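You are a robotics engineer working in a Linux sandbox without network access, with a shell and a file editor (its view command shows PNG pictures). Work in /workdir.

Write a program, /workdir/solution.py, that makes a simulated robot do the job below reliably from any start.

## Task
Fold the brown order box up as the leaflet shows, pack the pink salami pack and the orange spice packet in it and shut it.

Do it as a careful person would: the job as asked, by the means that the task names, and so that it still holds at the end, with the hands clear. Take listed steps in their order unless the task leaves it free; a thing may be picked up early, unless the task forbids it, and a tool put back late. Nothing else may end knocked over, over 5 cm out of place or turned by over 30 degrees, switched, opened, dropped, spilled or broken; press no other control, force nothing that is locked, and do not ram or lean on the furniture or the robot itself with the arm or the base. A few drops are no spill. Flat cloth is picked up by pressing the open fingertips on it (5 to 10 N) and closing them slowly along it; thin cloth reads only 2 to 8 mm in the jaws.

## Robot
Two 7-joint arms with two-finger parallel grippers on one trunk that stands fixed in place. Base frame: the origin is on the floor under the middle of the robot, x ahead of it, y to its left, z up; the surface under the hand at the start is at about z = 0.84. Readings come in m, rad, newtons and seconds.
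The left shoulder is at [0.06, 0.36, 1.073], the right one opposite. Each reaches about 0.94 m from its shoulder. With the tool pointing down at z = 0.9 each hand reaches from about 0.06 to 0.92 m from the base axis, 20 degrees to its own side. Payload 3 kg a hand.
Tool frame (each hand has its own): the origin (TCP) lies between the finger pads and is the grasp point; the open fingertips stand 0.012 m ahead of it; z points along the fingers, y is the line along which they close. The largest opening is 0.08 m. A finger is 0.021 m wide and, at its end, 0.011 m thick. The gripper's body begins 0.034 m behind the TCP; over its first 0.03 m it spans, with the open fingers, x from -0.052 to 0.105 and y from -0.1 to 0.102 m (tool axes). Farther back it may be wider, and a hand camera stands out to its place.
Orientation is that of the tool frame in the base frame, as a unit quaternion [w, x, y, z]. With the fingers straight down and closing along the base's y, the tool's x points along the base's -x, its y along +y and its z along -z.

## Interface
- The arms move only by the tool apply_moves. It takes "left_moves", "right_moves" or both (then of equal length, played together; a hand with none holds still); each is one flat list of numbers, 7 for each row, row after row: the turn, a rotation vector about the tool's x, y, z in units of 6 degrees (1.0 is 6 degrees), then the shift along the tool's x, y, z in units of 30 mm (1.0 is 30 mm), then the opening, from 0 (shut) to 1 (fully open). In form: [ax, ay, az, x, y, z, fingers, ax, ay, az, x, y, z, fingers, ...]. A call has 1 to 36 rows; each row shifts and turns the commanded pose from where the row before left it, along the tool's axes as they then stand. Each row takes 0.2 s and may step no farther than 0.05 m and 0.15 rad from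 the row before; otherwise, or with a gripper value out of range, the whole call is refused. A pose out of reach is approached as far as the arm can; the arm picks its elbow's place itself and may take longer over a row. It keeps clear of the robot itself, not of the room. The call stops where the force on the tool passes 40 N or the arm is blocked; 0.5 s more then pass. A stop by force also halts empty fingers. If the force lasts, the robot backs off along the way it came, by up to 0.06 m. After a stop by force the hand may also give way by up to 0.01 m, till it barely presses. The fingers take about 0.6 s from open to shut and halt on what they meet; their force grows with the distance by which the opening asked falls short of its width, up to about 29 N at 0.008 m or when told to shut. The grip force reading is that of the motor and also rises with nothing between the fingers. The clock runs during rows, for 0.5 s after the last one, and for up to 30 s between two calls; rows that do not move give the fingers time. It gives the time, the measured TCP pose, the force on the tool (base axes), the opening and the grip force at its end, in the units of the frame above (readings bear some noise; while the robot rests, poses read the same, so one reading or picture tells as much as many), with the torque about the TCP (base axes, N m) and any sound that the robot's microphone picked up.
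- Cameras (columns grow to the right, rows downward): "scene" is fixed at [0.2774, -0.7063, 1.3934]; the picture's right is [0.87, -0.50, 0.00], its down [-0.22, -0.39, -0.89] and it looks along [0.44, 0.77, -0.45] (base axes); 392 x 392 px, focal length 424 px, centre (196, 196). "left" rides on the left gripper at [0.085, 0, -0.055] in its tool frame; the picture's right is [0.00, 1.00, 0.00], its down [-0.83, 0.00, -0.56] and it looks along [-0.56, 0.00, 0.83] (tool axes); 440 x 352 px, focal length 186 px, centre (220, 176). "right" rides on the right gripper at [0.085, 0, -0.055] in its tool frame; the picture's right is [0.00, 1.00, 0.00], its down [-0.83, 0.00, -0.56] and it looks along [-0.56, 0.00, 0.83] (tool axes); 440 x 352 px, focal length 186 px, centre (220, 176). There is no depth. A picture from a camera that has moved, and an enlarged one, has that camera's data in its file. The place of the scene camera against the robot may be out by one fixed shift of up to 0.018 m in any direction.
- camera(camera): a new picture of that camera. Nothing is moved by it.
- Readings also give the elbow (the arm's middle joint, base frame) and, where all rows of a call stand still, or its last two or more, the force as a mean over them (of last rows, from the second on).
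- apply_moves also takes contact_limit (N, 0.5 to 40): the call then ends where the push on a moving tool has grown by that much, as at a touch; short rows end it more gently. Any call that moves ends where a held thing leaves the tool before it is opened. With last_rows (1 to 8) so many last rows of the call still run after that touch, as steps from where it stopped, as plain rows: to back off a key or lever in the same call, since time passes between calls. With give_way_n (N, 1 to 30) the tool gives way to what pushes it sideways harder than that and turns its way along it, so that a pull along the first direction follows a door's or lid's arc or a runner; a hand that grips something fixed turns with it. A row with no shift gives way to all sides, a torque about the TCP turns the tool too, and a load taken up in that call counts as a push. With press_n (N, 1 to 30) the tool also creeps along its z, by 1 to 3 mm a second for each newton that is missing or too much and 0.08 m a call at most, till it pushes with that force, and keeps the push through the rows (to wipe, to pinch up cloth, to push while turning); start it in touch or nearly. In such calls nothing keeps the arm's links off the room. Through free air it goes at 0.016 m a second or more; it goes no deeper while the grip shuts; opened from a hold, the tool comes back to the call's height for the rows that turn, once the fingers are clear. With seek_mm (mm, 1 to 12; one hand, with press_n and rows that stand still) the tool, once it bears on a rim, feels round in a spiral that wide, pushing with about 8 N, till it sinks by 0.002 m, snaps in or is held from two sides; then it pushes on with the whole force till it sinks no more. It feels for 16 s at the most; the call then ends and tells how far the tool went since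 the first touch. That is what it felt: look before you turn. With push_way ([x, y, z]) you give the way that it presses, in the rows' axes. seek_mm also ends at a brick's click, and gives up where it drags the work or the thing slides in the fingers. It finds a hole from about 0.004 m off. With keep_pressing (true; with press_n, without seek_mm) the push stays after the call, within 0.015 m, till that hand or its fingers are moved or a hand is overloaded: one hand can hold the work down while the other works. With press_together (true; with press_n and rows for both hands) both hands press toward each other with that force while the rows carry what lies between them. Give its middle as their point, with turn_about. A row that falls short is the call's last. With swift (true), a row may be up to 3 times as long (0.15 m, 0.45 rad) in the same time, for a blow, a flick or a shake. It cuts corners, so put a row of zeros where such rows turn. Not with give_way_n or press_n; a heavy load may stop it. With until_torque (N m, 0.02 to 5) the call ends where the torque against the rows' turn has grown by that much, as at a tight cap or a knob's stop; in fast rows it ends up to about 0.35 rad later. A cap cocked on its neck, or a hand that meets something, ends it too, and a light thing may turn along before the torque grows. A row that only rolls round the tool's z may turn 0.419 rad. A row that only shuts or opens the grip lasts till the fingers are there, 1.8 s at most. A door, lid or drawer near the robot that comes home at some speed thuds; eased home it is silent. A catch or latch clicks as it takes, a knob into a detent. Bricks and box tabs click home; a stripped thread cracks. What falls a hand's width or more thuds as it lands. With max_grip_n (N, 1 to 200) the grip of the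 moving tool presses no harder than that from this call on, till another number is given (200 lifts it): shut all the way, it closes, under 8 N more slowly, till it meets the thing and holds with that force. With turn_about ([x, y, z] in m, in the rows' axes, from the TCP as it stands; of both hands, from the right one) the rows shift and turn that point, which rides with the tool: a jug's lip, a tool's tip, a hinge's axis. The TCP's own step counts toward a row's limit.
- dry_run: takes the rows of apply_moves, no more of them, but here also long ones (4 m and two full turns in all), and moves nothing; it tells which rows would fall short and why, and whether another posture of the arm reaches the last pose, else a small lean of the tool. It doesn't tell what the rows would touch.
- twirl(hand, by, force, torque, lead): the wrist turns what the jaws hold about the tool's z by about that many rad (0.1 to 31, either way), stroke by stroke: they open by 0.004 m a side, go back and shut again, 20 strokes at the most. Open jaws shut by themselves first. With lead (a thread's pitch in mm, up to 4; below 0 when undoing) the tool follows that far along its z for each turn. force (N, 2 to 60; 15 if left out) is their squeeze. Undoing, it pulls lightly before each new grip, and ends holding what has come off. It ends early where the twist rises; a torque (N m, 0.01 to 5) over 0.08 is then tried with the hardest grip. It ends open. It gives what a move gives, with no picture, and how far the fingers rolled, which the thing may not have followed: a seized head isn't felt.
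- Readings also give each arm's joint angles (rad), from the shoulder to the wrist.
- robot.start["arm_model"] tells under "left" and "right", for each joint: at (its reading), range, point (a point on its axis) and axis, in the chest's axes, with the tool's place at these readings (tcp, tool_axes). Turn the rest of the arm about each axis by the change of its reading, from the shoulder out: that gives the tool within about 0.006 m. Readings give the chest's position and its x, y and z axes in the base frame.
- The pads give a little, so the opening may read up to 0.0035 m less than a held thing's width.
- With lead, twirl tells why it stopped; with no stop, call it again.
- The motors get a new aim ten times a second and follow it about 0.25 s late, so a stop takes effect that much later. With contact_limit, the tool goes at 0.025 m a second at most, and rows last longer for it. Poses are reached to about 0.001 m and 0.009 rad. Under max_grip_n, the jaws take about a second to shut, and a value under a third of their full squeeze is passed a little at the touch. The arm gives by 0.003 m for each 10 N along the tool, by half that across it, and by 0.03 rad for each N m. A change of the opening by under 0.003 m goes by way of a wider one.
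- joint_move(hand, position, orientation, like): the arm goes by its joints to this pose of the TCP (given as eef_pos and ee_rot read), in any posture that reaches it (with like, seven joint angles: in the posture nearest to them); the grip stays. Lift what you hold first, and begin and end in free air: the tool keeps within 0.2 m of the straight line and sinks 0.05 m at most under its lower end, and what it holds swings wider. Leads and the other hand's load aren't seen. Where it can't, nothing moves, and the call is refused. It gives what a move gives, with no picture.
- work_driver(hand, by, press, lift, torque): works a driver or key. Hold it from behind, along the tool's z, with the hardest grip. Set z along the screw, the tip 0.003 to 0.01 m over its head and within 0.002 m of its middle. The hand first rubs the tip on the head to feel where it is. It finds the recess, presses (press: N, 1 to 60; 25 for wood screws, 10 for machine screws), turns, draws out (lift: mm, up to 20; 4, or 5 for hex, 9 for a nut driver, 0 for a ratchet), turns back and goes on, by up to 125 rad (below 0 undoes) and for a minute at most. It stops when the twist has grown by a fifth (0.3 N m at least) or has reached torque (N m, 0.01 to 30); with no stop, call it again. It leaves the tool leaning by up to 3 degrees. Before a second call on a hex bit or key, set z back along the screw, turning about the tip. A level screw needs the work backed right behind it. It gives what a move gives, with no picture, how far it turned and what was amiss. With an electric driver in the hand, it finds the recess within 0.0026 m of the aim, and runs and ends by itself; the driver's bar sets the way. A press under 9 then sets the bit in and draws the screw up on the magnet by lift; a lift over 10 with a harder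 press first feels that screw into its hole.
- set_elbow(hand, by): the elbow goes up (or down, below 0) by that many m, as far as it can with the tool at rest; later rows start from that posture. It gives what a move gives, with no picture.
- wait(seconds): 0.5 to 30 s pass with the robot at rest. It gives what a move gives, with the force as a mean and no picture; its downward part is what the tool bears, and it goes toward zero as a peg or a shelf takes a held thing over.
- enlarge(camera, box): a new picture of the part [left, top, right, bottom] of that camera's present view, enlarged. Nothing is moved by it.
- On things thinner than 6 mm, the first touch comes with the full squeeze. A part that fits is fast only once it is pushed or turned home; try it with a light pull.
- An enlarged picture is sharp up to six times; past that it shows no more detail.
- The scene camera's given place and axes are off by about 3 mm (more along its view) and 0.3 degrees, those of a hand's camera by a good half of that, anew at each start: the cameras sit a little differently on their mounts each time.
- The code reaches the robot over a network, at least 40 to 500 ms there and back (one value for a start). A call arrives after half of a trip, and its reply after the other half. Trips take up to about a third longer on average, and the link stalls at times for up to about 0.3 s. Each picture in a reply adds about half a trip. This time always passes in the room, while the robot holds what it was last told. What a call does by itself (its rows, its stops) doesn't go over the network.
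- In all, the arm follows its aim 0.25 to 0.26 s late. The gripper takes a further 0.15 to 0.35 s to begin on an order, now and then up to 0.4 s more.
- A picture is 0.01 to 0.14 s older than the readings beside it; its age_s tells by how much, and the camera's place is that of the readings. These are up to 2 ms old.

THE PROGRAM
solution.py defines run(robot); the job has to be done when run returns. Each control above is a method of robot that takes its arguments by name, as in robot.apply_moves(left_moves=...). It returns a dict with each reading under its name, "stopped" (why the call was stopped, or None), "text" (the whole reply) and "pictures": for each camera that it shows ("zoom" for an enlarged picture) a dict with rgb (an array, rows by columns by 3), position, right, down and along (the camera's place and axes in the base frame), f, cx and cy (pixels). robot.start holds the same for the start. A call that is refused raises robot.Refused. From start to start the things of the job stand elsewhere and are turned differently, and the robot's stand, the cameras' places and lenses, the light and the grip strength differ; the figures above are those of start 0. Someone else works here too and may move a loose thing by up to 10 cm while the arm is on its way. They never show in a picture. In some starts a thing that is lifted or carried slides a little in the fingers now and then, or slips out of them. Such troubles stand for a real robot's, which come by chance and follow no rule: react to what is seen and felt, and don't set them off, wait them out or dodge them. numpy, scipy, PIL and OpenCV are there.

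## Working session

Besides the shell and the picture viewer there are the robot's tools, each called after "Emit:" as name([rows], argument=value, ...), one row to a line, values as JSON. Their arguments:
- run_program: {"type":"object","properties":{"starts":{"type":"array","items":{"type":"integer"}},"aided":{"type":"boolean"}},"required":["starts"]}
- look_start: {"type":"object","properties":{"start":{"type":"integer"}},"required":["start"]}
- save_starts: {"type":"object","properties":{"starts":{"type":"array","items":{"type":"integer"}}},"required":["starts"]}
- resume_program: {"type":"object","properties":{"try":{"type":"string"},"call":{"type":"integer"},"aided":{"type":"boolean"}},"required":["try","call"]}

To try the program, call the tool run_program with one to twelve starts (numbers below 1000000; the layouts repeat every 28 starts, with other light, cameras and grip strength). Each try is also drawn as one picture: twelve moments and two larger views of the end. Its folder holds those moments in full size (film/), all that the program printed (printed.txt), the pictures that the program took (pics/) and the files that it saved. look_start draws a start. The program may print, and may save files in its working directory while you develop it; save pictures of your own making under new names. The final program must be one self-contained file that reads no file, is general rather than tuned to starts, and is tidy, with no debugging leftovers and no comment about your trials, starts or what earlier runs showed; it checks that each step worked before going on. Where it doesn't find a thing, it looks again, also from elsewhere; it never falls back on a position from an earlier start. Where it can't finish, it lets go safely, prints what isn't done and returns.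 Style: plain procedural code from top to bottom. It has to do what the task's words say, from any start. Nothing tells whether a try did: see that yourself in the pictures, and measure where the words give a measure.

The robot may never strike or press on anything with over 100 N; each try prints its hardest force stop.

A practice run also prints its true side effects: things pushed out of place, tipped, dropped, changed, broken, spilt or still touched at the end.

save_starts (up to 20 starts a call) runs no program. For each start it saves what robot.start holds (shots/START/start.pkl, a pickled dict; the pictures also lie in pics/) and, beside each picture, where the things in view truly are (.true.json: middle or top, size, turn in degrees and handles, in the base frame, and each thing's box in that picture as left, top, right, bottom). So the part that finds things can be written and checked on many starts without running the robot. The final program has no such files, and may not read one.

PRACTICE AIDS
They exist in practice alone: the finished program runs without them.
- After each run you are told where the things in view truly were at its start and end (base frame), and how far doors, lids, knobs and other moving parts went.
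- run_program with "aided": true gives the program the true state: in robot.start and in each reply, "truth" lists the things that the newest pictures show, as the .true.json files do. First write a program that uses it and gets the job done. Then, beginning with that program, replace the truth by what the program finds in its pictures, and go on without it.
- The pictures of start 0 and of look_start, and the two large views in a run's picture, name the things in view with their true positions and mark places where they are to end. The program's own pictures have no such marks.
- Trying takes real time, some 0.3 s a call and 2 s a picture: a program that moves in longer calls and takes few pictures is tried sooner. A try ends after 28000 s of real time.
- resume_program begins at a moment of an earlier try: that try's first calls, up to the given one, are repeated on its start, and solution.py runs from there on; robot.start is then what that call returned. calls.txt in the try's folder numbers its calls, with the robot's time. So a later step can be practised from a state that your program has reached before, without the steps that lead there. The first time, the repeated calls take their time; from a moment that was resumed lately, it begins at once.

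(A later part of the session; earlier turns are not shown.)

```bash
cd /workdir; cat dev/p1_model.py
```

```text
"""Fold the order box, pack the salami and the spice packet in it, and shut it.

Lengths are in mm, angles in degrees, forces in N. The box frame has its origin on the counter
under the middle of the box's base; u runs to the right, v toward the lid and z up. A hand pose
is (place, axes, opening) in the robot's base frame.
"""
import cv2
import numpy as np
from scipy.spatial.transform import Rotation

LEFT, RIGHT = -1, 1
BOTH = (LEFT, RIGHT)
NAME = {LEFT: 'left', RIGHT: 'right'}
SHOULDER = {LEFT: np.array([60., 360.]), RIGHT: np.array([60., -360.])}
SHOULDER_HEIGHT = 1073.
CAMERA_PLACE = np.array([85., 0., -55.])
UP = np.array([0., 0., 1.])
CARD = 3.0
PACKETS = {'salami pack': (110, 48), 'spice packet': (85, 46)}
PACKET_TOP = 21

# For pushing the flat blank, places in the plane are complex numbers.
BLANK_MIDDLE, BLANK_RADIUS = 50j, 120.      # of the blank's friction on the counter
PUSH_EDGES, PUSH_WAYS = np.array([(side * u + v * 1j, side * du + dv * 1j) for side in BOTH for u, v, du, dv in (
    (40, 251, 0, -1), (72, 215, -1, 0), (128, 160, -1, 0), (108, 179, -0.33, -0.94), (127.5, -72, -1, 0),
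    (65, -107.5, 0, 1), (216, -24, -1, 0), (216, 24, -1, 0), (198, 42, 0, -1), (198, -42, 0, 1),
    (160, 44, 0, -1), (160, -44, 0, 1))]).T
PUSH_LENGTHS = np.array([0, 6, 12, 20, 30, 45, 60, 80, 100, 125, 150])

state = {}      # the box's place and crease angles, and the errors of the cameras' mounts
scene = {}      # the counter, the tray and the leaflet
reading = {}    # the robot's newest readings
aim = {}        # the pose that each hand was last told to take
sounds = []     # all that the microphone has heard
done = set()    # the parts of the job that have been checked


class Failed(Exception):
    """A step did not have the effect that it should."""


def require(condition, trouble):
    if not condition:
        raise Failed(trouble)


# ---------------------------------------------------------------- geometry

def cos(angle):
    return np.cos(np.radians(angle))


def sin(angle):
    return np.sin(np.radians(angle))


def unit(angle):
    return np.exp(1j * np.radians(angle))


def bearing(vector):
    return np.degrees(np.arctan2(vector[1], vector[0]))


def turned(spin):
    """The rotation matrix of a rotation vector."""
    return cv2.Rodrigues(np.radians(np.array(spin, float)))[0]


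def rot_x(angle):
    return turned([angle, 0, 0])


def rot_y(angle):
    return turned([0, angle, 0])


def rot_z(angle):
    return turned([0, 0, angle])


def spin_between(axes, other_axes):
    return Rotation.from_matrix(axes.T @ other_axes).as_rotvec(degrees=True)


def tool(azimuth, lean=0):
    """Tool axes with the fingers down and the camera toward `azimuth`, leaning toward the camera."""
    return rot_z(azimuth) @ np.diag([1., -1., -1.]) @ rot_y(-lean)


def box_origin():
    return np.array([state['x'], state['y'], scene['height']])


def to_box(point):
    return (point - box_origin()) @ rot_z(state['yaw'])


def put(point, axes, opening=0, spot=(0, 0, 12)):
    """The pose that brings `spot` of the tool (the fingertips) to `point` of the box frame."""
    frame = rot_z(state['yaw'])
    return box_origin() + frame @ point - frame @ axes @ spot, frame @ axes, opening


def backed_off(pose, distance, rise=0):
    place, axes, opening = pose
    return place - distance * axes[:, 2] + rise * UP, axes, opening


def shifted(hand, shift):
    """The hand's present aim, shifted along the box's axes."""
    place, axes, opening = aim[hand]
    return place + rot_z(state['yaw']) @ shift, axes, opening


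# ---------------------------------------------------------------- the box

def mirrored(half):
    return half + [(-u, v) for u, v in half[::-1]]


def make_panels():
    """For each panel of the blank: its parent, a point and the axis of its crease, and its outline."""
    ear = [(85, 49.5), (124, 49.5), (127.5, 53), (127.5, 88.5), (102, 103.5), (85, 104.5)]
    wing = [(77, 109), (90, 112), (100, 117), (110, 125), (120, 136), (128, 147), (128, 172), (77, 190)]
    tuck = [(72, 197), (72, 229), (70.3, 237.4), (65.6, 244.6), (58.4, 249.3), (50, 251)]
    inner = [(156.1, 44), (216, 41.5), (216, 10), (219, 9), (219, -9), (216, -10), (216, -41.5), (156.1, -44)]
    panels = {
        'base': (None, (0, 0), (0, 0), mirrored([(88.3, -46.4), (88.3, 46.4)])),
        'front wall': ('base', (0, -46.4), (-1, 0), mirrored([(85, -46.4), (85, -107.5), (12, -107.5), (7, -100)])),
        'back wall': ('base', (0, 46.4), (1, 0), mirrored([(85, 46.4), (85, 107.3)])),
        'lid': ('back wall', (0, 107.3), (1, 0), mirrored([(77, 107.3), (77, 197)])),
        'tuck': ('lid', (0, 197), (1, 0), mirrored(tuck))}
    for side in BOTH:
        for name, parent, crease, outline in (
                ('front ear', 'front wall', 84.9, [(u, -v) for u, v in ear]),
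                ('back ear', 'back wall', 84.9, ear),
                ('wing', 'lid', 77, wing),
                ('outer wall', 'base', 88.3, [(88.3, 48), (149.3, 48), (149.3, -48), (88.3, -48)]),
                ('wall top', ('outer wall', side), 149.3, [(149.3, 48), (156.1, 44), (156.1, -44), (149.3, -48)]),
                ('inner wall', ('wall top', side), 156.1, inner)):
            panels[name, side] = (parent, (side * crease, 0), (0, -side), [(side * u, v) for u, v in outline])
    return panels


def make_rim():
    """Points along all panels' outlines: their panel's number, their place and the outline's direction."""
    numbers, places, directions = [], [], []
    for number, (_, _, _, outline) in enumerate(PANELS.values()):
        corners = np.c_[outline, np.zeros(len(outline))]
        for start, end in zip(corners, np.roll(corners, -1, 0)):
            length = np.linalg.norm(end - start)
            for along in np.arange(2.5, length - 2, 4):
                numbers.append(number)
                places.append(start + (end - start) * along / length)
                directions.append((end - start) / length)
    return np.array(numbers), np.array(places), np.array(directions)


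PANELS = make_panels()
CREASES = [name for name in PANELS if name != 'base']
RIM_PANEL, RIM_PLACE, RIM_DIRECTION = make_rim()


def panel_frames(guess):
    """For each panel the rotation and the shift that take points of the flat blank into the base frame."""
    frames = {'base': (rot_z(guess['yaw']), np.array([guess['x'], guess['y'], scene['height']]))}
    for name in CREASES:
        parent, crease, axis, _ = PANELS[name]
        axes, origin = frames[parent]
        fold = turned(guess[name] * np.array([*axis, 0]))
        pivot = np.array([*crease, CARD / 2])
        frames[name] = (axes @ fold, origin + axes @ (pivot - fold @ pivot))
    return frames


def card_point(name, u, v):
    """Where a point of a panel now is, in the box frame."""
    axes, origin = panel_frames(state)[name]
    return to_box(origin + axes @ [u, v, CARD / 2])


def lid_elevation():
    """The angle at which the lid rises from straight back: 90 when upright, 180 when shut."""
    return state['back wall'] + state['lid']


def lid_hinge(back_wall):
    return np.array([0, 46.4 + 61 * cos(back_wall), 1.5 + 61 * sin(back_wall)])
```

```bash
cd /workdir; cat dev/p2_vision.py
```

```text
# ---------------------------------------------------------------- pictures

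def colour_shares(rgb):
    """The shares of red, green and blue in each pixel, with the picture's colour cast taken out."""
    pixels = cv2.GaussianBlur(rgb.astype(np.float32), (0, 0), 0.6) + 2
    shares = pixels / pixels.sum(2, keepdims=True)
    grey = np.full(3, 1 / 3)
    for limit in (0.07, 0.03):
        grey = np.median(shares[np.abs(shares - grey).max(2) < limit], axis=0)
    pixels /= 3 * grey.astype(np.float32)
    return pixels, pixels / pixels.sum(2, keepdims=True)


def make_view(picture, hand):
    """A picture with its camera's data, and its masks of the card and of the two packets."""
    pixels, shares = colour_shares(picture['rgb'])
    red, green, blue = np.moveaxis(shares, 2, 0)
    warmth = red - blue
    hue = (green - blue) / np.maximum(warmth, 1e-3)
    return {'hand': hand, 'place': np.array(picture['position']) * 1000,
            'axes': np.array([picture['right'], picture['down'], picture['along']]).T,
            'focal': picture['f'], 'centre': np.array([picture['cx'], picture['cy']]) - 0.5,
            'tint': pixels[..., 0] - pixels[..., 2],
            'card': ((warmth > 0.085) & (warmth < 0.36) & (hue > 0.3) & (hue < 0.85)).astype(np.uint8),
            'salami pack': ((red - green > 0.09) & (hue < 0.15)).astype(np.uint8),
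            'spice packet': ((warmth > 0.36) & (hue > 0.2) & (hue < 0.7)).astype(np.uint8)}


def camera_frame(view, guess):
    error = [guess['mount', view['hand'], k] for k in range(6)]
    return view['place'] + view['axes'] @ error[:3], view['axes'] @ turned(error[3:])


def project(view, points, guess):
    place, axes = camera_frame(view, guess)
    local = (points - place) @ axes
    return view['centre'] + view['focal'] * local[..., :2] / np.maximum(local[..., 2:], 20)


def unproject(view, pixels, height):
    """The places of pixels on the level plane `height` above the counter."""
    place, axes = camera_frame(view, state)
    rays = np.c_[(pixels - view['centre']) / view['focal'], np.ones(len(pixels))] @ axes.T
    return place + rays * (scene['height'] + height - place[2]) / np.minimum(rays[:, 2:], -0.05)


def sample(image, pixels):
    pixels = pixels.astype(np.float32)
    return cv2.remap(image, pixels[..., 0], pixels[..., 1], cv2.INTER_LINEAR, borderMode=cv2.BORDER_REPLICATE)


def blobs(mask, least=30):
    """The pixels of each patch of a mask, the largest patch first."""
    count, labels, stats, _ = cv2.connectedComponentsWithStats(mask)
    order = sorted(range(1, count), key=lambda k: -stats[k, cv2.CC_STAT_AREA])
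    return [np.argwhere(labels == k)[:, ::-1] for k in order if stats[k, cv2.CC_STAT_AREA] >= least]


def silhouette(view, guess):
    """The mask that the box would give in a view."""
    mask = np.zeros_like(view['card'])
    for name, (axes, origin) in panel_frames(guess).items():
        outline = PANELS[name][3]
        for face in (0, CARD):
            corners = project(view, np.c_[outline, np.full(len(outline), face)] @ axes.T + origin, guess)
            cv2.fillPoly(mask, [np.round(corners * 8).astype(np.int32)], 1, shift=3)
    return mask


def mismatch(views, guess):
    """The pixels in which the pictures differ from the guessed box, as a share of the box's."""
    masks = [silhouette(view, guess) for view in views]
    wrong = sum(np.count_nonzero(mask != view['card']) for mask, view in zip(masks, views))
    return wrong / max(1, sum(np.count_nonzero(view['card']) for view in views))


def covered(views):
    """The share of the box's silhouette in which the pictures do show card."""
    masks = [silhouette(view, state) for view in views]
    shown = sum(np.count_nonzero(mask & view['card']) for mask, view in zip(masks, views))
    return shown / max(1, sum(np.count_nonzero(mask) for mask in masks))


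def rim_points(guess, chosen, places):
    axes, origins = (np.array(part)[RIM_PANEL[chosen]] for part in zip(*panel_frames(guess).values()))
    return np.einsum('nij,nj->ni', axes, places) + origins


def match_edges(view, reach):
    """Pair points on the silhouette's border with the card's nearest edge in the picture."""
    chosen = np.tile(np.arange(len(RIM_PANEL)), 2)
    lower, upper, ahead = (project(view, rim_points(state, chosen, RIM_PLACE[chosen] + step), state)
                           for step in (0, CARD * UP, RIM_DIRECTION[chosen]))
    normal = (ahead - lower)[:, ::-1] * [1, -1] * np.repeat([[1], [-1]], len(RIM_PANEL), 0)
    normal /= np.linalg.norm(normal, axis=1, keepdims=True) + 1e-9
    on_top = np.sum((upper - lower) * normal, axis=1) > 0
    pixel = np.where(on_top[:, None], upper, lower)
    places = RIM_PLACE[chosen] + np.outer(on_top, CARD * UP)

    beyond = pixel[:, None] + normal[:, None] * np.array([[2], [3.5], [5]])
    in_sight = np.all((pixel > 4) & (pixel < np.array(view['card'].shape[::-1]) - 5), axis=1)
    border = in_sight & ~sample(silhouette(view, state), beyond).any(1)

    steps = np.arange(-reach - 2, reach + 2.1, 0.5)
    card = sample(view['card'], pixel[:, None] + normal[:, None] * steps[:, None]) > 0
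    ends = card[:, 1:-4] & card[:, 2:-3] & ~card[:, 3:-2] & ~card[:, 5:]
    offset = steps[2:-3][np.argmin(np.where(ends, np.abs(steps[2:-3]), np.inf), axis=1)]

    steps = np.arange(-2.5, 2.6, 0.5)
    tint = sample(view['tint'], pixel[:, None] + normal[:, None] * (offset[:, None] + steps)[..., None])
    fall = np.maximum(-np.diff(tint), 0) ** 2 + 1e-9
    offset = offset + fall @ (steps[1:] - 0.25) / fall.sum(1)
    keep = border & ends.any(1)
    return chosen[keep], places[keep], normal[keep], (pixel + normal * offset[:, None])[keep]


def edge_errors(views, matches, guess):
    return np.concatenate([
        np.sum((project(view, rim_points(guess, chosen, places), guess) - seen) * normal, axis=1) + guess['blur']
        for view, (chosen, places, normal, seen) in zip(views, matches)])


def fit_edges(views, spreads, reaches=(16, 12, 8, 5, 4, 3, 2, 2)):
    """Move the entries of the state that `spreads` names till the box's outline lies on the edges seen."""
    keys, spread = list(spreads), np.array(list(spreads.values()), float)
    start = np.array([state[key] for key in keys])
    for reach in reaches:
        matches = [match_edges(view, reach) for view in views]
        errors = edge_errors(views, matches, state)
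        require(len(errors) > 40, 'the box is not in sight')
        slopes = np.array([edge_errors(views, matches, {**state, key: state[key] + 0.05}) - errors
                           for key in keys]).T / 0.05
        now = np.array([state[key] for key in keys])
        change = np.zeros(len(keys))
        for _ in range(4):
            weighted = slopes.T / (1 + ((errors + slopes @ change) / (0.25 * reach)) ** 2) ** 2
            change = np.linalg.solve(weighted @ slopes + np.diag(spread ** -2),
                                     (start - now) * spread ** -2 - weighted @ errors)
        state.update(zip(keys, now + change))


def search_place(views, turns):
    """Find the box anew, wherever the largest patch of card is."""
    patches = blobs(views[0]['card'], 500)
    require(patches, 'the box is not in sight')
    middle = unproject(views[0], patches[0], 10).mean(0)
    guesses = [dict(state)]
    for turn in turns:
        guess = {**state, 'x': middle[0], 'y': middle[1], 'yaw': state['yaw'] + turn}
        for _ in range(3):
            pixels = np.argwhere(silhouette(views[0], guess))[:, ::-1]
            if len(pixels):
                shift = middle - unproject(views[0], pixels, 10).mean(0)
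                guess.update(x=guess['x'] + shift[0], y=guess['y'] + shift[1])
        guesses.append(guess)
    state.update(min(guesses, key=lambda guess: mismatch(views, guess)))


def search_folds(views):
    """Try other angles of the back wall, lid and tuck, each with and without taking the next panel along."""
    for creases in 2 * [('back wall',), ('back wall', 'lid'), ('lid',), ('lid', 'tuck'), ('tuck',)]:
        def bent(change):
            return {**state, **{name: state[name] + sign * change for name, sign in zip(creases, (1, -1))}}

        state.update(bent(min(range(-32, 33, 4), key=lambda change: mismatch(views, bent(change)) + 6e-4 * abs(change))))


def fit_box(views, expected):
    """Measure the box's place and folds; `expected` holds the angles that the last step should have left."""
    before = {name: state[name] for name in expected}
    state.update(expected)
    if covered(views) < 0.75:
        search_place(views, range(-30, 31, 6))
    for name, angle in expected.items():
        angles = np.arange(min(angle, before[name]) - 12, max(angle, before[name]) + 13, 4)
        state[name] = min(angles, key=lambda a: mismatch(views, {**state, name: a}) + 5e-5 * abs(a - angle))
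    if state['back wall'] > 30:
        search_folds(views)
    loose = [name for name in CREASES if state[name] != 0 and name not in done]
    fit_edges(views, {'x': 20, 'y': 20, 'yaw': 10, **dict.fromkeys(loose, 4)})
    require(covered(views) > 0.6, 'the box does not look as it should')


def find_packet(view, name, length, width):
    """The middle of a packet's top and the bearing of its long side, or None."""
    mask = cv2.morphologyEx(view[name], cv2.MORPH_CLOSE, np.ones((5, 5), np.uint8))
    for pixels in blobs(mask):
        points = unproject(view, pixels, PACKET_TOP)[:, :2].astype(np.float32)
        middle, sides, angle = cv2.minAreaRect(points)
        if abs(max(sides) - length) < 14 and abs(min(sides) - width) < 14:
            return np.array(middle), angle + 90 * (sides[1] > sides[0])
    return None
```

```bash
cd /workdir; cat dev/p3_motion.py
```

```text
# ---------------------------------------------------------------- moving the hands

def note(reply):
    """Keep a reply's readings and sounds."""
    for hand in BOTH:
        name = NAME[hand]
        if name + '_eef_pos' in reply:
            w, x, y, z = reply[name + '_ee_rot']
            reading[hand] = {'place': np.array(reply[name + '_eef_pos']) * 1000,
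                             'axes': Rotation.from_quat([x, y, z, w]).as_matrix(),
                             'opening': reply[name + '_gripper_width'] * 1000,
                             'force': np.array(reply.get(name + '_mean force', reply[name + '_ft_force']))}
    sounds.extend(line for line in reply['text'].split('\n') if line.startswith('heard'))
    return reply


def resync(hand):
    """Take the hand's aim from its readings; under load the arm stands short of its aim."""
    now = reading[hand]
    give = now['force'] * [0.15, 0.15, 0.4] if np.linalg.norm(now['force']) > 3 else 0
    aim[hand] = (now['place'] - give, now['axes'], aim[hand][2])


def move(robot, hand, *poses, step=30, swing=7, slack=12, **options):
    """Take a hand through poses, in straight rows of at most `step` mm and `swing` degrees.

    With a contact limit among the options, it tells whether the hand touched something.
    """
    rows = []
    for place, axes, opening in poses:
        start, start_axes, _ = aim[hand]
        spin = spin_between(start_axes, axes)
        count = int(np.ceil(max(1, np.linalg.norm(place - start) / step, np.linalg.norm(spin) / swing)))
        for k in range(count):
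            shift = (place - start) / count @ start_axes @ turned(spin * k / count)
            rows.append([*spin / count / 6, *shift / 30, opening / 80])
        aim[hand] = (place, axes, opening)
    for first in range(0, len(rows), 36):
        numbers = [float(number) for row in rows[first:first + 36] for number in row]
        reply = note(robot.apply_moves(**{NAME[hand] + '_moves': numbers}, **options))
        if reply['stopped']:
            break
    miss = np.linalg.norm(reading[hand]['place'] - aim[hand][0])
    short = 'out of reach' in reply['text']
    if reply['stopped'] or short:
        resync(hand)
    elif 'press_n' in options:
        axes = aim[hand][1]
        resync(hand)
        aim[hand] = (aim[hand][0], axes, aim[hand][2])
    if reply['stopped'] and 'contact_limit' in options:
        return True
    require(not reply['stopped'], f"the {NAME[hand]} hand was stopped: {reply['stopped']}")
    require(not short or miss < slack, f'the {NAME[hand]} hand cannot reach its place')
    return False


def move_exactly(robot, hand, pose):
    """Go to a nearby pose in free air, and take out what the arm misses it by."""
    for _ in range(3):
        move(robot, hand, pose, step=15)
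        if abs(reading[hand]['place'][2] - pose[0][2]) < 0.4:
            break
        resync(hand)


def swing_to(robot, hand, pose, posture):
    """Go to a pose by the joints, in the arm's posture that is nearest to the given one."""
    x, y, z, w = Rotation.from_matrix(pose[1]).as_quat().tolist()
    note(robot.joint_move(hand=NAME[hand], position=(pose[0] / 1000).tolist(), orientation=[w, x, y, z], like=posture))
    resync(hand)


def grip(robot, hand, opening, **options):
    move(robot, hand, (*aim[hand][:2], opening), **options)


def push(robot, hand, force, way, *poses, **options):
    """Run through poses, or stand, while pushing steadily along `way` of the box frame."""
    way = (rot_z(state['yaw']) @ way @ aim[hand][1]).tolist()
    move(robot, hand, *(poses or [aim[hand]] * 8), press_n=force, push_way=way, **options)


def push_till_felt(robot, hand, force, way, **options):
    for _ in range(4):
        push(robot, hand, force, way, **options)
        if -reading[hand]['force'] @ rot_z(state['yaw']) @ way > 0.6 * force:
            return
    raise Failed(f'the {NAME[hand]} hand did not meet the card')


def bear_down(robot, hand, force):
    """Press down, and keep pressing while the other hand works."""
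    push_till_felt(robot, hand, force, -UP, keep_pressing=True)


def ease_off(robot, hand):
    resync(hand)
    move(robot, hand, (reading[hand]['place'], *aim[hand][1:]))


def pinch(robot, hand, what):
    grip(robot, hand, 0, max_grip_n=200)
    require(0.8 < reading[hand]['opening'] < 6, f'the {NAME[hand]} hand did not get hold of the {what}')


def carry(robot, hand, goal):
    """Slide the box, which the hand holds, to a goal (x, y, yaw) on the counter."""
    place, axes, opening = aim[hand]
    point, axes = to_box(place), rot_z(-state['yaw']) @ axes
    state.update(zip(('x', 'y', 'yaw'), goal))
    move(robot, hand, put(point, axes, opening, (0, 0, 0)), step=10, swing=3.5)


# ---------------------------------------------------------------- looking

def view_pose(target, azimuth, distance, height):
    """The pose whose camera has `target` in the clear part of its picture, from that side and height."""
    eye = target + [distance * cos(azimuth), distance * sin(azimuth), height]
    axes = tool(azimuth, bearing([height, distance]) - 20)
    return eye - axes @ CAMERA_PLACE, axes, 80


def go_near(robot, hand, pose):
    """Take a free hand to a pose, or as near to it as the arm reaches with ease."""
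    place, axes, opening = pose
    across, aside, along = (place - [*SHOULDER[hand], SHOULDER_HEIGHT]) @ axes - [0, 0, 210]
    too_far = max(0, np.hypot(np.hypot(across, aside) - 88, along) - 660)
    inward = axes @ [across, aside, along] / np.linalg.norm([across, aside, along]) * [1, 1, 0]
    resync(hand)
    move(robot, hand, (place - too_far * inward, axes, opening), step=45, swing=8, slack=60)


def take_view(robot, hand, pose=None):
    if pose is not None:
        go_near(robot, hand, pose)
    return make_view(note(robot.camera(camera=NAME[hand]))['pictures'][NAME[hand]], hand)


def watch_pose(hand):
    """Where a hand waits, high on its own side of the box, with the whole box in sight."""
    return view_pose(put([0, 20, 60], np.eye(3), spot=(0, 0, 0))[0], state['yaw'] + 90 - 90 * hand, 280, 320)


def park(robot, hand):
    """Take a hand out of the other one's way, to before its own shoulder."""
    go_near(robot, hand, (np.array([*SHOULDER[hand] * [1, 1.45] + [370, 0], scene['height'] + 300]), tool(180), 80))


def look(robot, hands, expected=None):
    """Withdraw the given hands and measure the box with their cameras."""
    fit_box([take_view(robot, hand, watch_pose(hand)) for hand in hands], expected or {})


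def blank_middle():
    return put([0, BLANK_MIDDLE.imag, 0], np.eye(3), spot=(0, 0, 0))[0]


def look_at_blank(robot):
    fit_box([take_view(robot, LEFT, view_pose(blank_middle(), 180 + scene['bearing'], 150, 380))], {})


def find_blank(robot):
    """Find the flat blank: from where the hands stand, else from above several places."""
    tries = [(LEFT, None), (RIGHT, None)]
    tries += [(LEFT, view_pose(np.array([x, y, scene['height']]), 180, 150, 400))
              for x, y in ((650, 250), (650, 0), (600, 500), (350, 650))]
    for hand, pose in tries:
        try:
            views = [take_view(robot, hand, pose)]
            search_place(views, range(-180, 180, 8))
            fit_edges(views, {'x': 30, 'y': 30, 'yaw': 10})
            if covered(views) > 0.85:
                return
        except Failed:
            continue
    raise Failed('the flat box was not found')


def search_packet(robot, name):
    """Find a packet from above: where it was last seen, else about the right of the box."""
    places = [scene[name]] if name in scene else []
    places += [box_origin()[:2] + rot_z(scene['bearing'])[:2, :2] @ shift
               for shift in ((0, -380), (0, -520), (0, -220), (0, -80))]
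    for place in places:
        view = take_view(robot, RIGHT, view_pose(np.array([*place, scene['height']]), 200, 60, 320))
        found = find_packet(view, name, *PACKETS[name])
        if found:
            scene[name] = found[0]
            return found
    raise Failed(f'the {name} was not found')


def feel_counter_top(robot):
    axes = rot_z(-state['yaw']) @ tool(180)
    move(robot, LEFT, put([-30, 0, 60], axes), put([-30, 0, 15], axes), step=45)
    push_till_felt(robot, LEFT, 6, -UP)
    scene['height'] = reading[LEFT]['place'][2] - 12 - CARD
    move(robot, LEFT, shifted(LEFT, [0, 0, 100]))


def feel_counter_edge(robot, hand, target):
    """Where the counter's edge crosses the line from the robot to a place on the counter."""
    way = np.array([*target, 0]) / np.linalg.norm(target)
    axes = tool(bearing(-way))
    start = way * max(440, np.linalg.norm(target) - 260) + (scene['height'] + 12) * UP
    move(robot, hand, (start + 110 * UP, axes, 0), (start + 15 * UP, axes, 0), step=45)
    require(not move(robot, hand, (start - 10 * UP, axes, 0), contact_limit=8), 'the counter is too near')
    require(move(robot, hand, (start - 10 * UP + 220 * way, axes, 0), contact_limit=8), 'the counter is too far')
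    push_till_felt(robot, hand, 5, way @ rot_z(state['yaw']))
    touch = reading[hand]['place'] + 8 * way
    move(robot, hand, (touch - 30 * way, axes, 0), (touch - 30 * way + 200 * UP, axes, 0), step=45)
    return touch[:2]


def find_leaflet(robot, tray):
    """The near left corner of the leaflet, which stands behind the tray and is known by its brown drawings."""
    frame = rot_z(scene['bearing'])
    view = take_view(robot, RIGHT, view_pose(np.array([*tray, scene['height']]) + frame @ [90, 30, 0], 180, 170, 330))
    box_mask = cv2.dilate(silhouette(view, state), np.ones((11, 11), np.uint8))
    drawings = [unproject(view, pixels, 0) @ frame for pixels in blobs(view['card'] & ~box_mask, 150)]
    low = [p for p in drawings if 230 < p[:, 0].min() - scene['edge'] < 340 and p[:, 1].max() < scene['tray'][1] + 330]
    if not low:
        return np.array([scene['edge'] + 240, scene['tray'][1] + 300])
    leftmost = max(low, key=lambda p: p[:, 1].max())
    return np.array([leftmost[:, 0].min() - 35, leftmost[:, 1].max() + 25])


def survey(robot):
    """Find the blank, the packets on their tray, the counter's top and edge, and the leaflet."""
    find_blank(robot)
    for name, size in PACKETS.items():
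        found = find_packet(take_view(robot, RIGHT), name, *size)
        scene[name] = found[0] if found else search_packet(robot, name)[0]
    tray = np.mean([scene[name] for name in PACKETS], axis=0)
    park(robot, RIGHT)
    look_at_blank(robot)
    feel_counter_top(robot)
    left = feel_counter_edge(robot, LEFT, 0.8 * box_origin()[:2] + 0.2 * tray)
    park(robot, LEFT)
    right = feel_counter_edge(robot, RIGHT, tray)
    scene['bearing'] = bearing(left - right) - 90
    frame = rot_z(scene['bearing'])[:2, :2]
    scene['edge'], scene['tray'] = left @ frame[:, 0], tray @ frame
    scene['leaflet'] = find_leaflet(robot, tray)
    park(robot, RIGHT)


def calibrate(robot):
    """Measure how the cameras sit on the hands, from views of the flat blank from several sides."""
    views = []
    for hand, distance, azimuths in ((RIGHT, 230, (215, 255, 295)), (LEFT, 150, (225, 160, 95))):
        park(robot, -hand)
        for azimuth in azimuths:
            views.append(take_view(robot, hand, view_pose(blank_middle(), azimuth + scene['bearing'], distance, 330)))
    go_near(robot, LEFT, watch_pose(LEFT))
    mounts = {('mount', hand, k): 2.5 if k < 3 else 0.3 for hand in BOTH for k in range(6)}
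    fit_edges(views, {'x': 20, 'y': 20, 'yaw': 10, 'blur': 1, **mounts})
    require(covered(views) > 0.8, 'the flat box does not look as it should')
```

```bash
cd /workdir; cat dev/p4_steps.py
```

```text
# ---------------------------------------------------------------- laying the blank ready

def counter_goal(inward, along, yaw):
    """The (x, y, yaw) of a place given from the counter's edge."""
    x, y, _ = rot_z(scene['bearing']) @ [scene['edge'] + inward, along, 0]
    return x, y, yaw + scene['bearing']


def work_line(tray_room):
    """How far along the counter the box is worked on: clear of tray and leaflet, within both arms' reach."""
    shoulder = SHOULDER[RIGHT] @ rot_z(scene['bearing'])[:2, :2]
    within_reach = shoulder[1] + np.sqrt(max(0, 745 ** 2 - (scene['edge'] + 70 - shoulder[0]) ** 2))
    return max(scene['tray'][1] + tray_room, scene['leaflet'][1] + 40, within_reach)


def work_place(tray_room):
    return counter_goal(np.clip(578 - scene['edge'], 58, 80), work_line(tray_room), -90)


def crowding(points, ahead=0, beside=0):
    """How far points on the counter come into the room of the tray or, with some margins, of the leaflet."""
    points = points * unit(-scene['bearing'])
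    tray = 125 - np.abs(points - complex(*scene['tray']))
    leaflet = np.minimum(points.real + ahead - scene['leaflet'][0], scene['leaflet'][1] + beside - points.imag) + 10
    return np.maximum(0, np.maximum(tray, leaflet))


def danger(place, yaw):
    """How far the flat blank crowds other things, or is too near to falling off the counter."""
    outline = place[..., None] + RIM_PLACE[::12] @ [1, 1j, 0] * unit(yaw)[..., None]
    inward = ((place + BLANK_MIDDLE * unit(yaw)) * unit(-scene['bearing'])).real - scene['edge']
    return crowding(outline).max(-1) + np.maximum(0, 60 - inward)


def slid(place, yaw, edge, way, length):
    """The blank's place and yaw after a finger has pushed at a point of its edge."""
    moment = (np.conj(edge - BLANK_MIDDLE) * way).imag
    travel = length / (1 + (moment / BLANK_RADIUS) ** 2)
    turn = np.degrees(travel * moment / BLANK_RADIUS ** 2)
    return place + BLANK_MIDDLE * (unit(yaw) - unit(yaw + turn)) + way * travel * unit(yaw + turn / 2), yaw + turn


def misplacement(place, yaw, goal):
    shift = place + BLANK_MIDDLE * unit(yaw) - complex(*goal[:2]) - BLANK_MIDDLE * unit(goal[2])
    return np.hypot(np.abs(shift), 2.5 * (yaw - goal[2]))


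def choose_push(place, yaw, goal):
    """The first push (edge point, way, length) of the best row of pushes toward the goal, or None."""
    best, least = None, misplacement(place, yaw, goal) - 4
    places, yaws, firsts = np.array([place]), np.array([yaw]), None
    for depth in range(6):
        after, turned_to = slid(places[:, None, None], yaws[:, None, None], PUSH_EDGES[:, None], PUSH_WAYS[:, None], PUSH_LENGTHS)
        finger = after + (PUSH_EDGES - 22 * PUSH_WAYS)[:, None] * unit(turned_to)
        dangers = danger(after, turned_to)
        allowed = ((np.abs(finger - complex(*SHOULDER[LEFT])) < 790) & (crowding(finger, 20, 100) == 0)
                   & (np.abs(turned_to - turned_to[..., :1]) < 35) & (dangers < dangers[..., :1] + 1))
        pushes = np.argwhere(np.logical_and.accumulate(allowed, axis=2) & (PUSH_LENGTHS > 0))
        if not len(pushes):
            break
        places, yaws = after[tuple(pushes.T)], turned_to[tuple(pushes.T)]
        firsts = firsts[pushes[:, 0]] if depth else pushes[:, 1:]
        costs = misplacement(places, yaws, goal) + 2 * dangers[tuple(pushes.T)] + 9 * depth
        order = np.argsort(costs)
        if costs[order[0]] < least:
            (point, length), least = firsts[order[0]], costs[order[0]]
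            best = PUSH_EDGES[point], PUSH_WAYS[point], PUSH_LENGTHS[length]
        cells = np.round(np.c_[places.real / 25, places.imag / 25, yaws / 8])[order]
        kept = order[np.sort(np.unique(cells, axis=0, return_index=True)[1])[:120]]
        places, yaws, firsts = places[kept], yaws[kept], firsts[kept]
    return best


def push_blank(robot, edge, way, length):
    place, yaw = complex(state['x'], state['y']), state['yaw']

    def finger(travel, gap, height):
        now, turned_to = slid(place, yaw, edge, way, travel)
        normal = way * unit(turned_to)
        slant = turned_to + np.angle(way, deg=True) - scene['bearing']
        point = now + edge * unit(turned_to) - normal * (gap + 9 * abs(cos(slant)) + 11 * abs(sin(slant)))
        return np.array([point.real, point.imag, scene['height'] + height + 12]), tool(180 + scene['bearing']), 0

    move(robot, LEFT, finger(0, 11, 40), finger(0, 11, 6), step=45)
    move_exactly(robot, LEFT, finger(0, 11, 1))
    move(robot, LEFT, *[finger(travel, 0, 1) for travel in np.linspace(0, length, length // 12 + 2)],
         finger(length, 0, 1), finger(length, 6, 1), finger(length, 8, 40))
    place, yaw = slid(place, yaw, edge, way, length)
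    state.update(x=place.real, y=place.imag, yaw=yaw)


def lay_blank_ready(robot):
    """Push the blank by its edges to where both hands reach what they need of it."""
    goal = counter_goal(62, work_line(320), -52)
    for _ in range(16):
        look_at_blank(robot)
        state['yaw'] = (state['yaw'] - goal[2] + 180) % 360 - 180 + goal[2]
        place = complex(state['x'], state['y'])
        off = misplacement(place, state['yaw'], goal)
        chosen = off > 20 and choose_push(place, state['yaw'], goal)
        if not chosen:
            break
        push_blank(robot, *chosen)
    require(off < 45, 'the flat box could not be laid ready')


# ---------------------------------------------------------------- back and front wall

def hold_base(robot, u):
    axes = tool(-90, 25)
    move(robot, RIGHT, put([u, 0, 30], axes, 0, (9, 0, 12)), put([u, 0, 7], axes, 0, (9, 0, 12)), step=20)
    bear_down(robot, RIGHT, 24)


def lift_edge(robot, hand, force, way, arc, axis, stages):
    """Lift a flat flap by pushing against its edge while rising along `arc`, a function of the angle."""
    push_till_felt(robot, hand, force, way)
    for first, last in zip(stages, stages[1:]):
        angles = np.linspace(first, last, int((last - first) / 2.3) + 2)[1:]
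        push(robot, hand, force, turned((first + 5) * np.array(axis)) @ way,
             *[shifted(hand, arc(angle) - arc(first)) for angle in angles])


def lift_lid_end(robot):
    """Bend the back wall up a little, so that a finger gets under the far end of the lid."""
    edge, way = np.array([-100, 181.8, 0]), np.array([0.33, -0.944, 0])

    def arc(angle):
        return np.array([0, 135.4 * cos(angle), 135.4 * sin(angle)])

    def finger(point):
        return put(point, tool(199), 0, (0, -11, 12))

    move(robot, LEFT, finger(edge - 10 * way + 60 * UP), finger(edge - 10 * way + 6 * UP), step=40)
    move_exactly(robot, LEFT, finger(edge - 10 * way + 0.7 * UP))
    lift_edge(robot, LEFT, 8, way, arc, (1, 0, 0), (0, 14, 42))
    low = edge + arc(12) - arc(0)
    move(robot, LEFT, *[shifted(LEFT, arc(angle) - arc(42) - (42 - angle) / 7 * way) for angle in np.linspace(38.5, 14, 8)],
         finger(low - 7 * way), finger(low - 13 * way), finger(low - 30 * way + 50 * UP))


def tuck_pinch_pose(back_wall, lid, tuck, opening=0, rise=0, lean=0):
    """The fingers on the end of the tuck, in line with it, for these angles of the three creases."""
    point = (lid_hinge(back_wall) + rot_x(back_wall + lid) @ [-45, 89.7, 0]
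             + rot_x(back_wall + lid + tuck) @ [0, 45, 0] + rise * UP)
    return put(point, rot_x(back_wall + lid + tuck - 90) @ tool(180, lean), opening, (0, 0, 0))


def fold_back_wall(robot):
    """Raise the back wall with the lid on it, and fold it far over so that it stays up."""
    def scoop(angle, radius=204, opening=80):
        point = [-45, 46.4 + radius * cos(angle), radius * sin(angle)]
        return put(point, rot_x(-20) @ tool(180), opening, (0, opening / 2, 0))

    move(robot, RIGHT, put([60, -20, 120], tool(-90, 25)), step=45)
    hold_base(robot, -30)
    if card_point('tuck', 0, 251)[2] < 25:
        look(robot, [LEFT])
        lift_lid_end(robot)
        look(robot, [LEFT], {'back wall': 12})
        require(card_point('tuck', 0, 251)[2] > 22, 'the lid did not come up off the counter')
    move(robot, RIGHT, put([-30, 0, 30], tool(-90, 25), 0, (9, 0, 12)))
    hold_base(robot, 60)

    now = bearing(card_point('tuck', 0, 251)[1:] - [46.4, 0])
    move(robot, LEFT, scoop(now + 13, 250), scoop(now, 222), step=40)
    move(robot, LEFT, scoop(now - 7.5, 212), step=15)
    move(robot, LEFT, *[scoop(angle, 204, np.interp(angle, (50, 75), (80, 24))) for angle in np.arange(now - 7.5, 85, 3.3)])
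    move(robot, LEFT, scoop(88, 195, 24), step=12)
    move(robot, LEFT, tuck_pinch_pose(90, 12, 4, 24), step=12)
    state.update({'back wall': 90, 'lid': 3, 'tuck': 1})
    pinch(robot, LEFT, 'tuck')
    move(robot, RIGHT, shifted(RIGHT, [0, -10, 20]), shifted(RIGHT, [90, -40, 55]), shifted(RIGHT, [200, -80, 130]), step=40)

    for first, last, lid, tuck in ((90, 110, 12, 10), (110, 130, 10, 6), (130, 148, 5, 0), (148, 120, 3, 0), (120, 81, 3, 0)):
        angles = np.linspace(first, last, abs(last - first) // 5 + 2)[1:]
        move(robot, LEFT, *[tuck_pinch_pose(angle, lid, tuck, rise=1) for angle in angles], step=48, swing=8)
    done.add('back wall folded')
    drag_to_edge(robot)


def drag_to_edge(robot):
    """Drag the blank by its tuck till the front wall sticks out over the counter's edge, and let go."""
    carry(robot, LEFT, counter_goal(53, work_line(340) + 5, -90))
    grip(robot, LEFT, 56)
    move(robot, LEFT, backed_off(aim[LEFT], 50))
    look(robot, BOTH, {'back wall': 66})


def overhang():
    """How far the front wall's crease, at the right hand's place, lies in from the counter's edge."""
    return (put([62, -46.4, 0], np.eye(3), spot=(0, 0, 0))[0] @ rot_z(scene['bearing']))[0] - scene['edge']


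def raise_back_wall(robot):
    if 'back wall folded' not in done:
        fold_back_wall(robot)
    for _ in range(2):
        if -20 < overhang() < 22 and abs(state['yaw'] + 90 - scene['bearing']) < 12:
            break
        pose = tuck_pinch_pose(state['back wall'], state['lid'], state['tuck'], 50)
        move(robot, LEFT, backed_off(pose, 50, 30), backed_off(pose, 40), pose)
        pinch(robot, LEFT, 'tuck')
        move(robot, LEFT, tuck_pinch_pose(81, 3, 0, rise=1), step=12)
        drag_to_edge(robot)
    require(state['back wall'] > 50, 'the back wall does not stay up')
    require(-20 < overhang() < 22, "the front wall does not stick out over the counter's edge")


def front_pinch_pose(side, u, lean, angle, opening=0, rise=0):
    """The fingers on the front wall's upper edge, near one of its ends."""
    point = [side * u, -46.4 - 50 * cos(angle), 1.5 + 50 * sin(angle) + rise]
    return put(point, rot_x(90 - angle) @ tool(90 - 90 * side, lean), opening, (0, 0, 0))


def turn_up_front_wall(robot):
    """Pinch the front wall where it sticks out, turn it up, and slide the blank back onto the counter."""
    def wall(angle, opening=0, rise=0):
        return front_pinch_pose(RIGHT, 62, 12, angle, opening, rise)

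    grip(robot, RIGHT, 40)
    swing_to(robot, RIGHT, backed_off(wall(0, 40), 45, 120), [0.91, 0.74, 0.26, 2.08, -2.06, 1.57, 1.19])
    move(robot, RIGHT, backed_off(wall(0, 40), 45), step=40)
    move(robot, RIGHT, wall(0, 40), step=15)
    pinch(robot, RIGHT, 'front wall')
    state['front wall'] = 44
    move(robot, RIGHT, *[wall(angle) for angle in np.linspace(0, 98, 19)[1:]], wall(92), wall(86, rise=0.5))
    carry(robot, RIGHT, work_place(340))
    move(robot, RIGHT, *[wall(angle) for angle in (78, 70, 62, 54)])
    grip(robot, RIGHT, 40)
    move(robot, RIGHT, backed_off(aim[RIGHT], 40), backed_off(aim[RIGHT], 40, 60))
    look(robot, BOTH, {'front wall': 44})


def fold_front_wall(robot):
    """Raise the front wall, and push it far over so that it stays upright."""
    def finger(angle, radius=50, gap=0):
        point = [-35, -46.4 - gap, 1.5] + rot_x(-angle) @ [0, -radius, -1.5]
        return put(point, tool(-90), 0, (-9, 0, 12))

    if state['front wall'] < 25:
        turn_up_front_wall(robot)
        require(state['front wall'] > 25, 'the front wall did not come up')
    holder = tool(0, 25)
    move(robot, RIGHT, put([145, 0, 90], holder, 64), put([145, 0, 30], holder, 64), step=40)
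    move(robot, RIGHT, put([145, 0, 7], holder, 64, (9, 0, 12)), step=20)
    bear_down(robot, RIGHT, 26)

    now = state['front wall'] + 4
    move(robot, LEFT, finger(80, 110, 50), finger(now, 50, 20), step=40)
    for first, last in ((now, 130), (130, 150), (150, 166), (166, 130), (130, 80)):
        move(robot, LEFT, *[finger(angle) for angle in np.linspace(first, last, int(abs(last - first) / 5) + 3)])
    move(robot, LEFT, finger(75, 50, 10), shifted(LEFT, [-80, -20, 70]))
    ease_off(robot, RIGHT)
    move(robot, RIGHT, shifted(RIGHT, [20, 0, 80]))
    look(robot, BOTH, {'front wall': 84, ('front ear', LEFT): -9, ('front ear', RIGHT): -9})
    require(state['front wall'] > 77, 'the front wall does not stay upright')


# ---------------------------------------------------------------- the side walls

def hold_front_wall(robot, hand):
    """Pinch the front wall, and hold the box down by it."""
    u, lean = (62, 34) if hand == LEFT else (56, 28)
    pose = front_pinch_pose(hand, u, lean, state['front wall'], 32)
    move(robot, hand, backed_off(pose, 60, 60), backed_off(pose, 45), step=40)
    move(robot, hand, pose, step=15)
    pinch(robot, hand, 'front wall')
    move(robot, hand, front_pinch_pose(hand, u, lean, 88, rise=0.5))
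    state['front wall'] = 88
    bear_down(robot, hand, 12)


def release(robot, hand, opening):
    ease_off(robot, hand)
    grip(robot, hand, opening)
    move(robot, hand, backed_off(aim[hand], 60))


def fold_back_ear(robot, side):
    """Push the ear in by its outer corner, then stroke it against the back wall."""
    wall = state['back wall']
    pushed_wall, leans, height = (max(76, wall), (28, 28, 25, 18, 15), 46) if side == RIGHT else (88, (20, 20, 14, 8, 8), 41)

    def corner(ear, wall, yaw, lean, gap):
        point = [0, 46.4, 1.5] + rot_x(wall) @ [side * (84.9 + 42.6 * cos(ear)), 42, 42.6 * sin(ear)]
        return put(point, tool(-90 + side * yaw, lean), 80, (3, side * (54 + gap), 4))

    def stroke(u, gap):
        point = [side * u, 44.9 + height * cos(wall) / sin(wall) - gap, height]
        return put(point, tool(-90, leans[4]), 64, (-9, side * 46, 12))

    start = corner(0, wall, 45, leans[0], 10)
    move(robot, side, backed_off(start, 70, 30), backed_off(start, 40), step=40)
    move(robot, side, start, step=15)
    move(robot, side, corner(0, wall, 45, leans[0], -2), corner(12, pushed_wall, 42, leans[1], -2),
         corner(30, pushed_wall, 25, leans[2], -2), corner(55, (pushed_wall + wall) / 2, 5, leans[3], 0), step=6, swing=4.5)
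    move(robot, side, stroke(92, 14), stroke(75, 11), stroke(60, 10), step=8)
    move(robot, side, stroke(92, 10), step=6)
    move(robot, side, stroke(105, 10), backed_off(stroke(105, 10), 60), step=20)


def fold_front_ear(robot, side):
    """Push the ear in from the front, then stroke it against the front wall."""
    def finger(u, v, z=36):
        return put([side * u, v, z], tool(-90), 48, (9, side * 38, 12))

    move(robot, side, finger(102, -80, 100), finger(102, -80))
    move(robot, side, finger(102, -37), finger(102, -37), finger(62, -37), step=8)
    move(robot, side, finger(92, -37), step=7)
    move(robot, side, finger(110, -37), finger(130, -31, 70))


def lift_side(robot, side):
    """Bend the end of the side strip up, so that a finger gets under it."""
    def arc(angle):
        return np.array([side * 64 * cos(angle), 0, 64 * sin(angle) + min(9, 0.45 * angle)])

    def finger(z):
        return put([side * 224, -24, z], tool(-90), 0, (0, side * 11, 12))

    move(robot, side, finger(60), step=40)
    move(robot, side, finger(6))
    move_exactly(robot, side, finger(1.2))
    lift_edge(robot, side, 6, np.array([-side, 0, 0]), arc, (0, -side, 0), (0, 12, 28, 45))
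    move(robot, side, *[shifted(side, arc(angle) - arc(45)) for angle in (38, 30, 22)])
    move(robot, side, shifted(side, [side * 15, 0, 0]))


def raise_side(robot, side):
    """Scoop the side strip up against the ears, and bend its end over them."""
    def finger(u, z, opening=80):
        return put([side * u, -22, z], rot_y(side * 20) @ tool(-90), opening, (0, -side * opening / 2, 12))

    move(robot, side, finger(232, 60), finger(230, 7), finger(214, 7), step=20)
    angles = np.arange(10, 91, 4)
    move(robot, side, *[finger(84.3 + radius * cos(angle), radius * sin(angle) - 11, np.interp(angle, (40, 90), (80, 40)))
                        for angle, radius in zip(angles, np.interp(angles, (8, 30), (128, 123)))])
    move(robot, side, *[finger(88 + 48 * cos(angle), 63 + 48 * sin(angle), 40) for angle in range(100, 171, 10)])
    move(robot, side, finger(52, 92, 40), finger(100, 102, 40), finger(160, 100, 40), step=12)


def wall_pose(side, z, opening, lean=0):
    """The fingers astride a side wall."""
    return put([side * 85, -12, z], tool(-90, lean), opening)


def roll_side(robot, side, lean):
    """Roll the inner wall down over the ears with one finger, and squeeze the double wall together."""
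    def finger(u, z, opening=64):
        return put([side * u, -12, z], tool(-90, lean), opening, (0, side * opening / 2, 12))

    move(robot, side, finger(190, 135), finger(190, 94), step=40)
    move(robot, side, finger(150, 94), finger(110, 97), finger(75, 92), finger(63, 78), finger(61, 60),
         finger(61, 60, 48), finger(61, 58, 32), finger(61, 52, 32), step=8)
    move(robot, side, finger(62, 40, 30), finger(64, 28, 28), finger(68, 26, 24), step=6)
    move(robot, side, wall_pose(side, 26, 0, lean), step=2, max_grip_n=200)
    grip(robot, side, 0)
    require(7 < reading[side]['opening'] < 16, 'the inner wall did not roll in')
    state.update({('outer wall', side): 90, ('wall top', side): 70, ('inner wall', side): 110})


def click_home(robot, side, heard_before):
    """Slide the lightly closed fingers down the double wall till its tab clicks into the base."""
    move(robot, side, *[aim[side]] * 4, max_grip_n=5)
    for force in (12, 20, 30, 30):
        if not any('click' in sound for sound in sounds[heard_before:]):
            push(robot, side, force, -UP)
    require(any('click' in sound for sound in sounds[heard_before:]), "the side wall's tab did not click home")
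    locked = [(name, side) for name in ('front ear', 'back ear', 'outer wall', 'wall top', 'inner wall')]
    state.update(dict.fromkeys(locked, 90))
    done.update(locked)
    ease_off(robot, side)
    grip(robot, side, 24, max_grip_n=200)


def hold_side_wall(robot, side):
    """Press a side wall fully home with the palm, and hold the box by it."""
    move(robot, side, wall_pose(side, 30, 24), step=15)
    move(robot, side, wall_pose(side, 21, 24), step=5)
    push_till_felt(robot, side, 25, -UP)
    grip(robot, side, 0, max_grip_n=200)
    bear_down(robot, side, 16)


def raise_outer_wall(robot, side):
    """Fold in a side's ears and raise its strip, while the other hand holds the front wall."""
    hold_front_wall(robot, -side)
    look(robot, [side])
    if state['outer wall', side] > 20:
        return
    if state['back ear', side] < 58:
        fold_back_ear(robot, side)
    if state['front ear', side] < 65:
        fold_front_ear(robot, side)
    look(robot, [side], {'back wall': state['back wall'] - 8 * (side == RIGHT), ('back ear', side): 72, ('front ear', side): 85})
    require(state['back ear', side] > 55 and state['front ear', side] > 60, 'the ears do not stay folded in')
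    lift_side(robot, side)
    raise_side(robot, side)
    look(robot, [side], {('outer wall', side): 46, ('wall top', side): 33})
    require(state['outer wall', side] > 20, 'the side wall did not come up')


def behind_tuck_pose(angle, radius=203, gap=0):
    """The left hand's far finger behind the end of the upright lid."""
    point = [-45, 46.4 + radius * cos(angle) + gap, 1.5 + radius * sin(angle)]
    return put(point, tool(180, 20), 48, (0, 24, 0))


def hold_back_wall_upright(robot):
    """Change the left hand's hold from the front wall to the tuck; the right one steadies the box meanwhile.

    The back ear passes under the side wall's top only while that is still open.
    """
    def strip(z):
        return put([130, -8, z], tool(-90, 10), 80, (0, 0, 0))

    if state['inner wall', RIGHT] < 70:
        move(robot, RIGHT, strip(175), strip(135), step=40)
        move(robot, RIGHT, strip(92), step=15)
        pinch(robot, RIGHT, 'side strip')
    else:
        move(robot, RIGHT, wall_pose(RIGHT, 130, 50, 10), wall_pose(RIGHT, 27, 50, 10), step=20)
        grip(robot, RIGHT, 0)
    release(robot, LEFT, 48)
    go_near(robot, LEFT, watch_pose(LEFT))
    now = bearing(card_point('tuck', 0, 251)[1:] - [46.4, 1.5])
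    move(robot, LEFT, behind_tuck_pose(now + 18, 260), behind_tuck_pose(now, 240), behind_tuck_pose(now, 204, 22), step=40)
    move(robot, LEFT, *[behind_tuck_pose(angle) for angle in np.linspace(now, 92, 18)])
    move(robot, LEFT, tuck_pinch_pose(88, 8, 4, 24, lean=20), step=8)
    pinch(robot, LEFT, 'tuck')
    bear_down(robot, LEFT, 5)
    release(robot, RIGHT, 80)
    look(robot, [RIGHT], {'back wall': 88, 'lid': 8, 'tuck': 4})
    require(state['back wall'] > 81, 'the back wall did not come upright')


def build_right_side(robot):
    if ('inner wall', RIGHT) in done:
        return
    raise_outer_wall(robot, RIGHT)
    if np.hypot(*box_origin()[:2] - work_place(240)[:2]) > 15:
        ease_off(robot, LEFT)
        carry(robot, LEFT, work_place(240))
        bear_down(robot, LEFT, 12)
        look(robot, [RIGHT])
    hold_back_wall_upright(robot)
    heard_before = len(sounds)
    roll_side(robot, RIGHT, 10)
    click_home(robot, RIGHT, heard_before)
    ease_off(robot, LEFT)
    grip(robot, LEFT, 48)
    move(robot, LEFT, shifted(LEFT, [0, 22, 0]), step=8)
    hold_side_wall(robot, RIGHT)
    state.update({'back wall': 83, 'lid': 3, 'tuck': 1})


def take_side_wall(robot, side):
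    """Hold the box by a side wall, unless the hand does so already."""
    if reading[side]['force'][2] < 8:
        move(robot, side, wall_pose(side, 130, 24), wall_pose(side, 75, 24), step=40)
        hold_side_wall(robot, side)


def open_lid_wide(robot):
    """Bend the lid back out of the way, with the left hand astride the tuck."""
    def finger(angle, radius=125):
        return put([-45, 52 + radius * cos(angle), 64 + radius * sin(angle)], tool(180, 20), 56, (0, -28, 12))

    if reading[RIGHT]['force'][2] < 8:
        take_side_wall(robot, RIGHT)
        move(robot, LEFT, finger(lid_elevation() + 12, 190), step=40)
    start = lid_elevation() + 12
    move(robot, LEFT, finger(start), step=10)
    for first, last in ((start, 40), (40, -8), (-8, 60)):
        move(robot, LEFT, *[finger(angle) for angle in np.linspace(first, last, 17)[1:]])
    move(robot, LEFT, shifted(LEFT, [-150, -60, 40]))
    release(robot, RIGHT, 30)
    look(robot, BOTH, {'lid': -45})
    require(state['lid'] < -25, 'the lid does not stay open')


def build_left_side(robot):
    if ('inner wall', LEFT) in done:
        return
    raise_outer_wall(robot, LEFT)
    heard_before = len(sounds)
    roll_side(robot, LEFT, 0)
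    click_home(robot, LEFT, heard_before)
    hold_side_wall(robot, LEFT)
    release(robot, RIGHT, 32)
```

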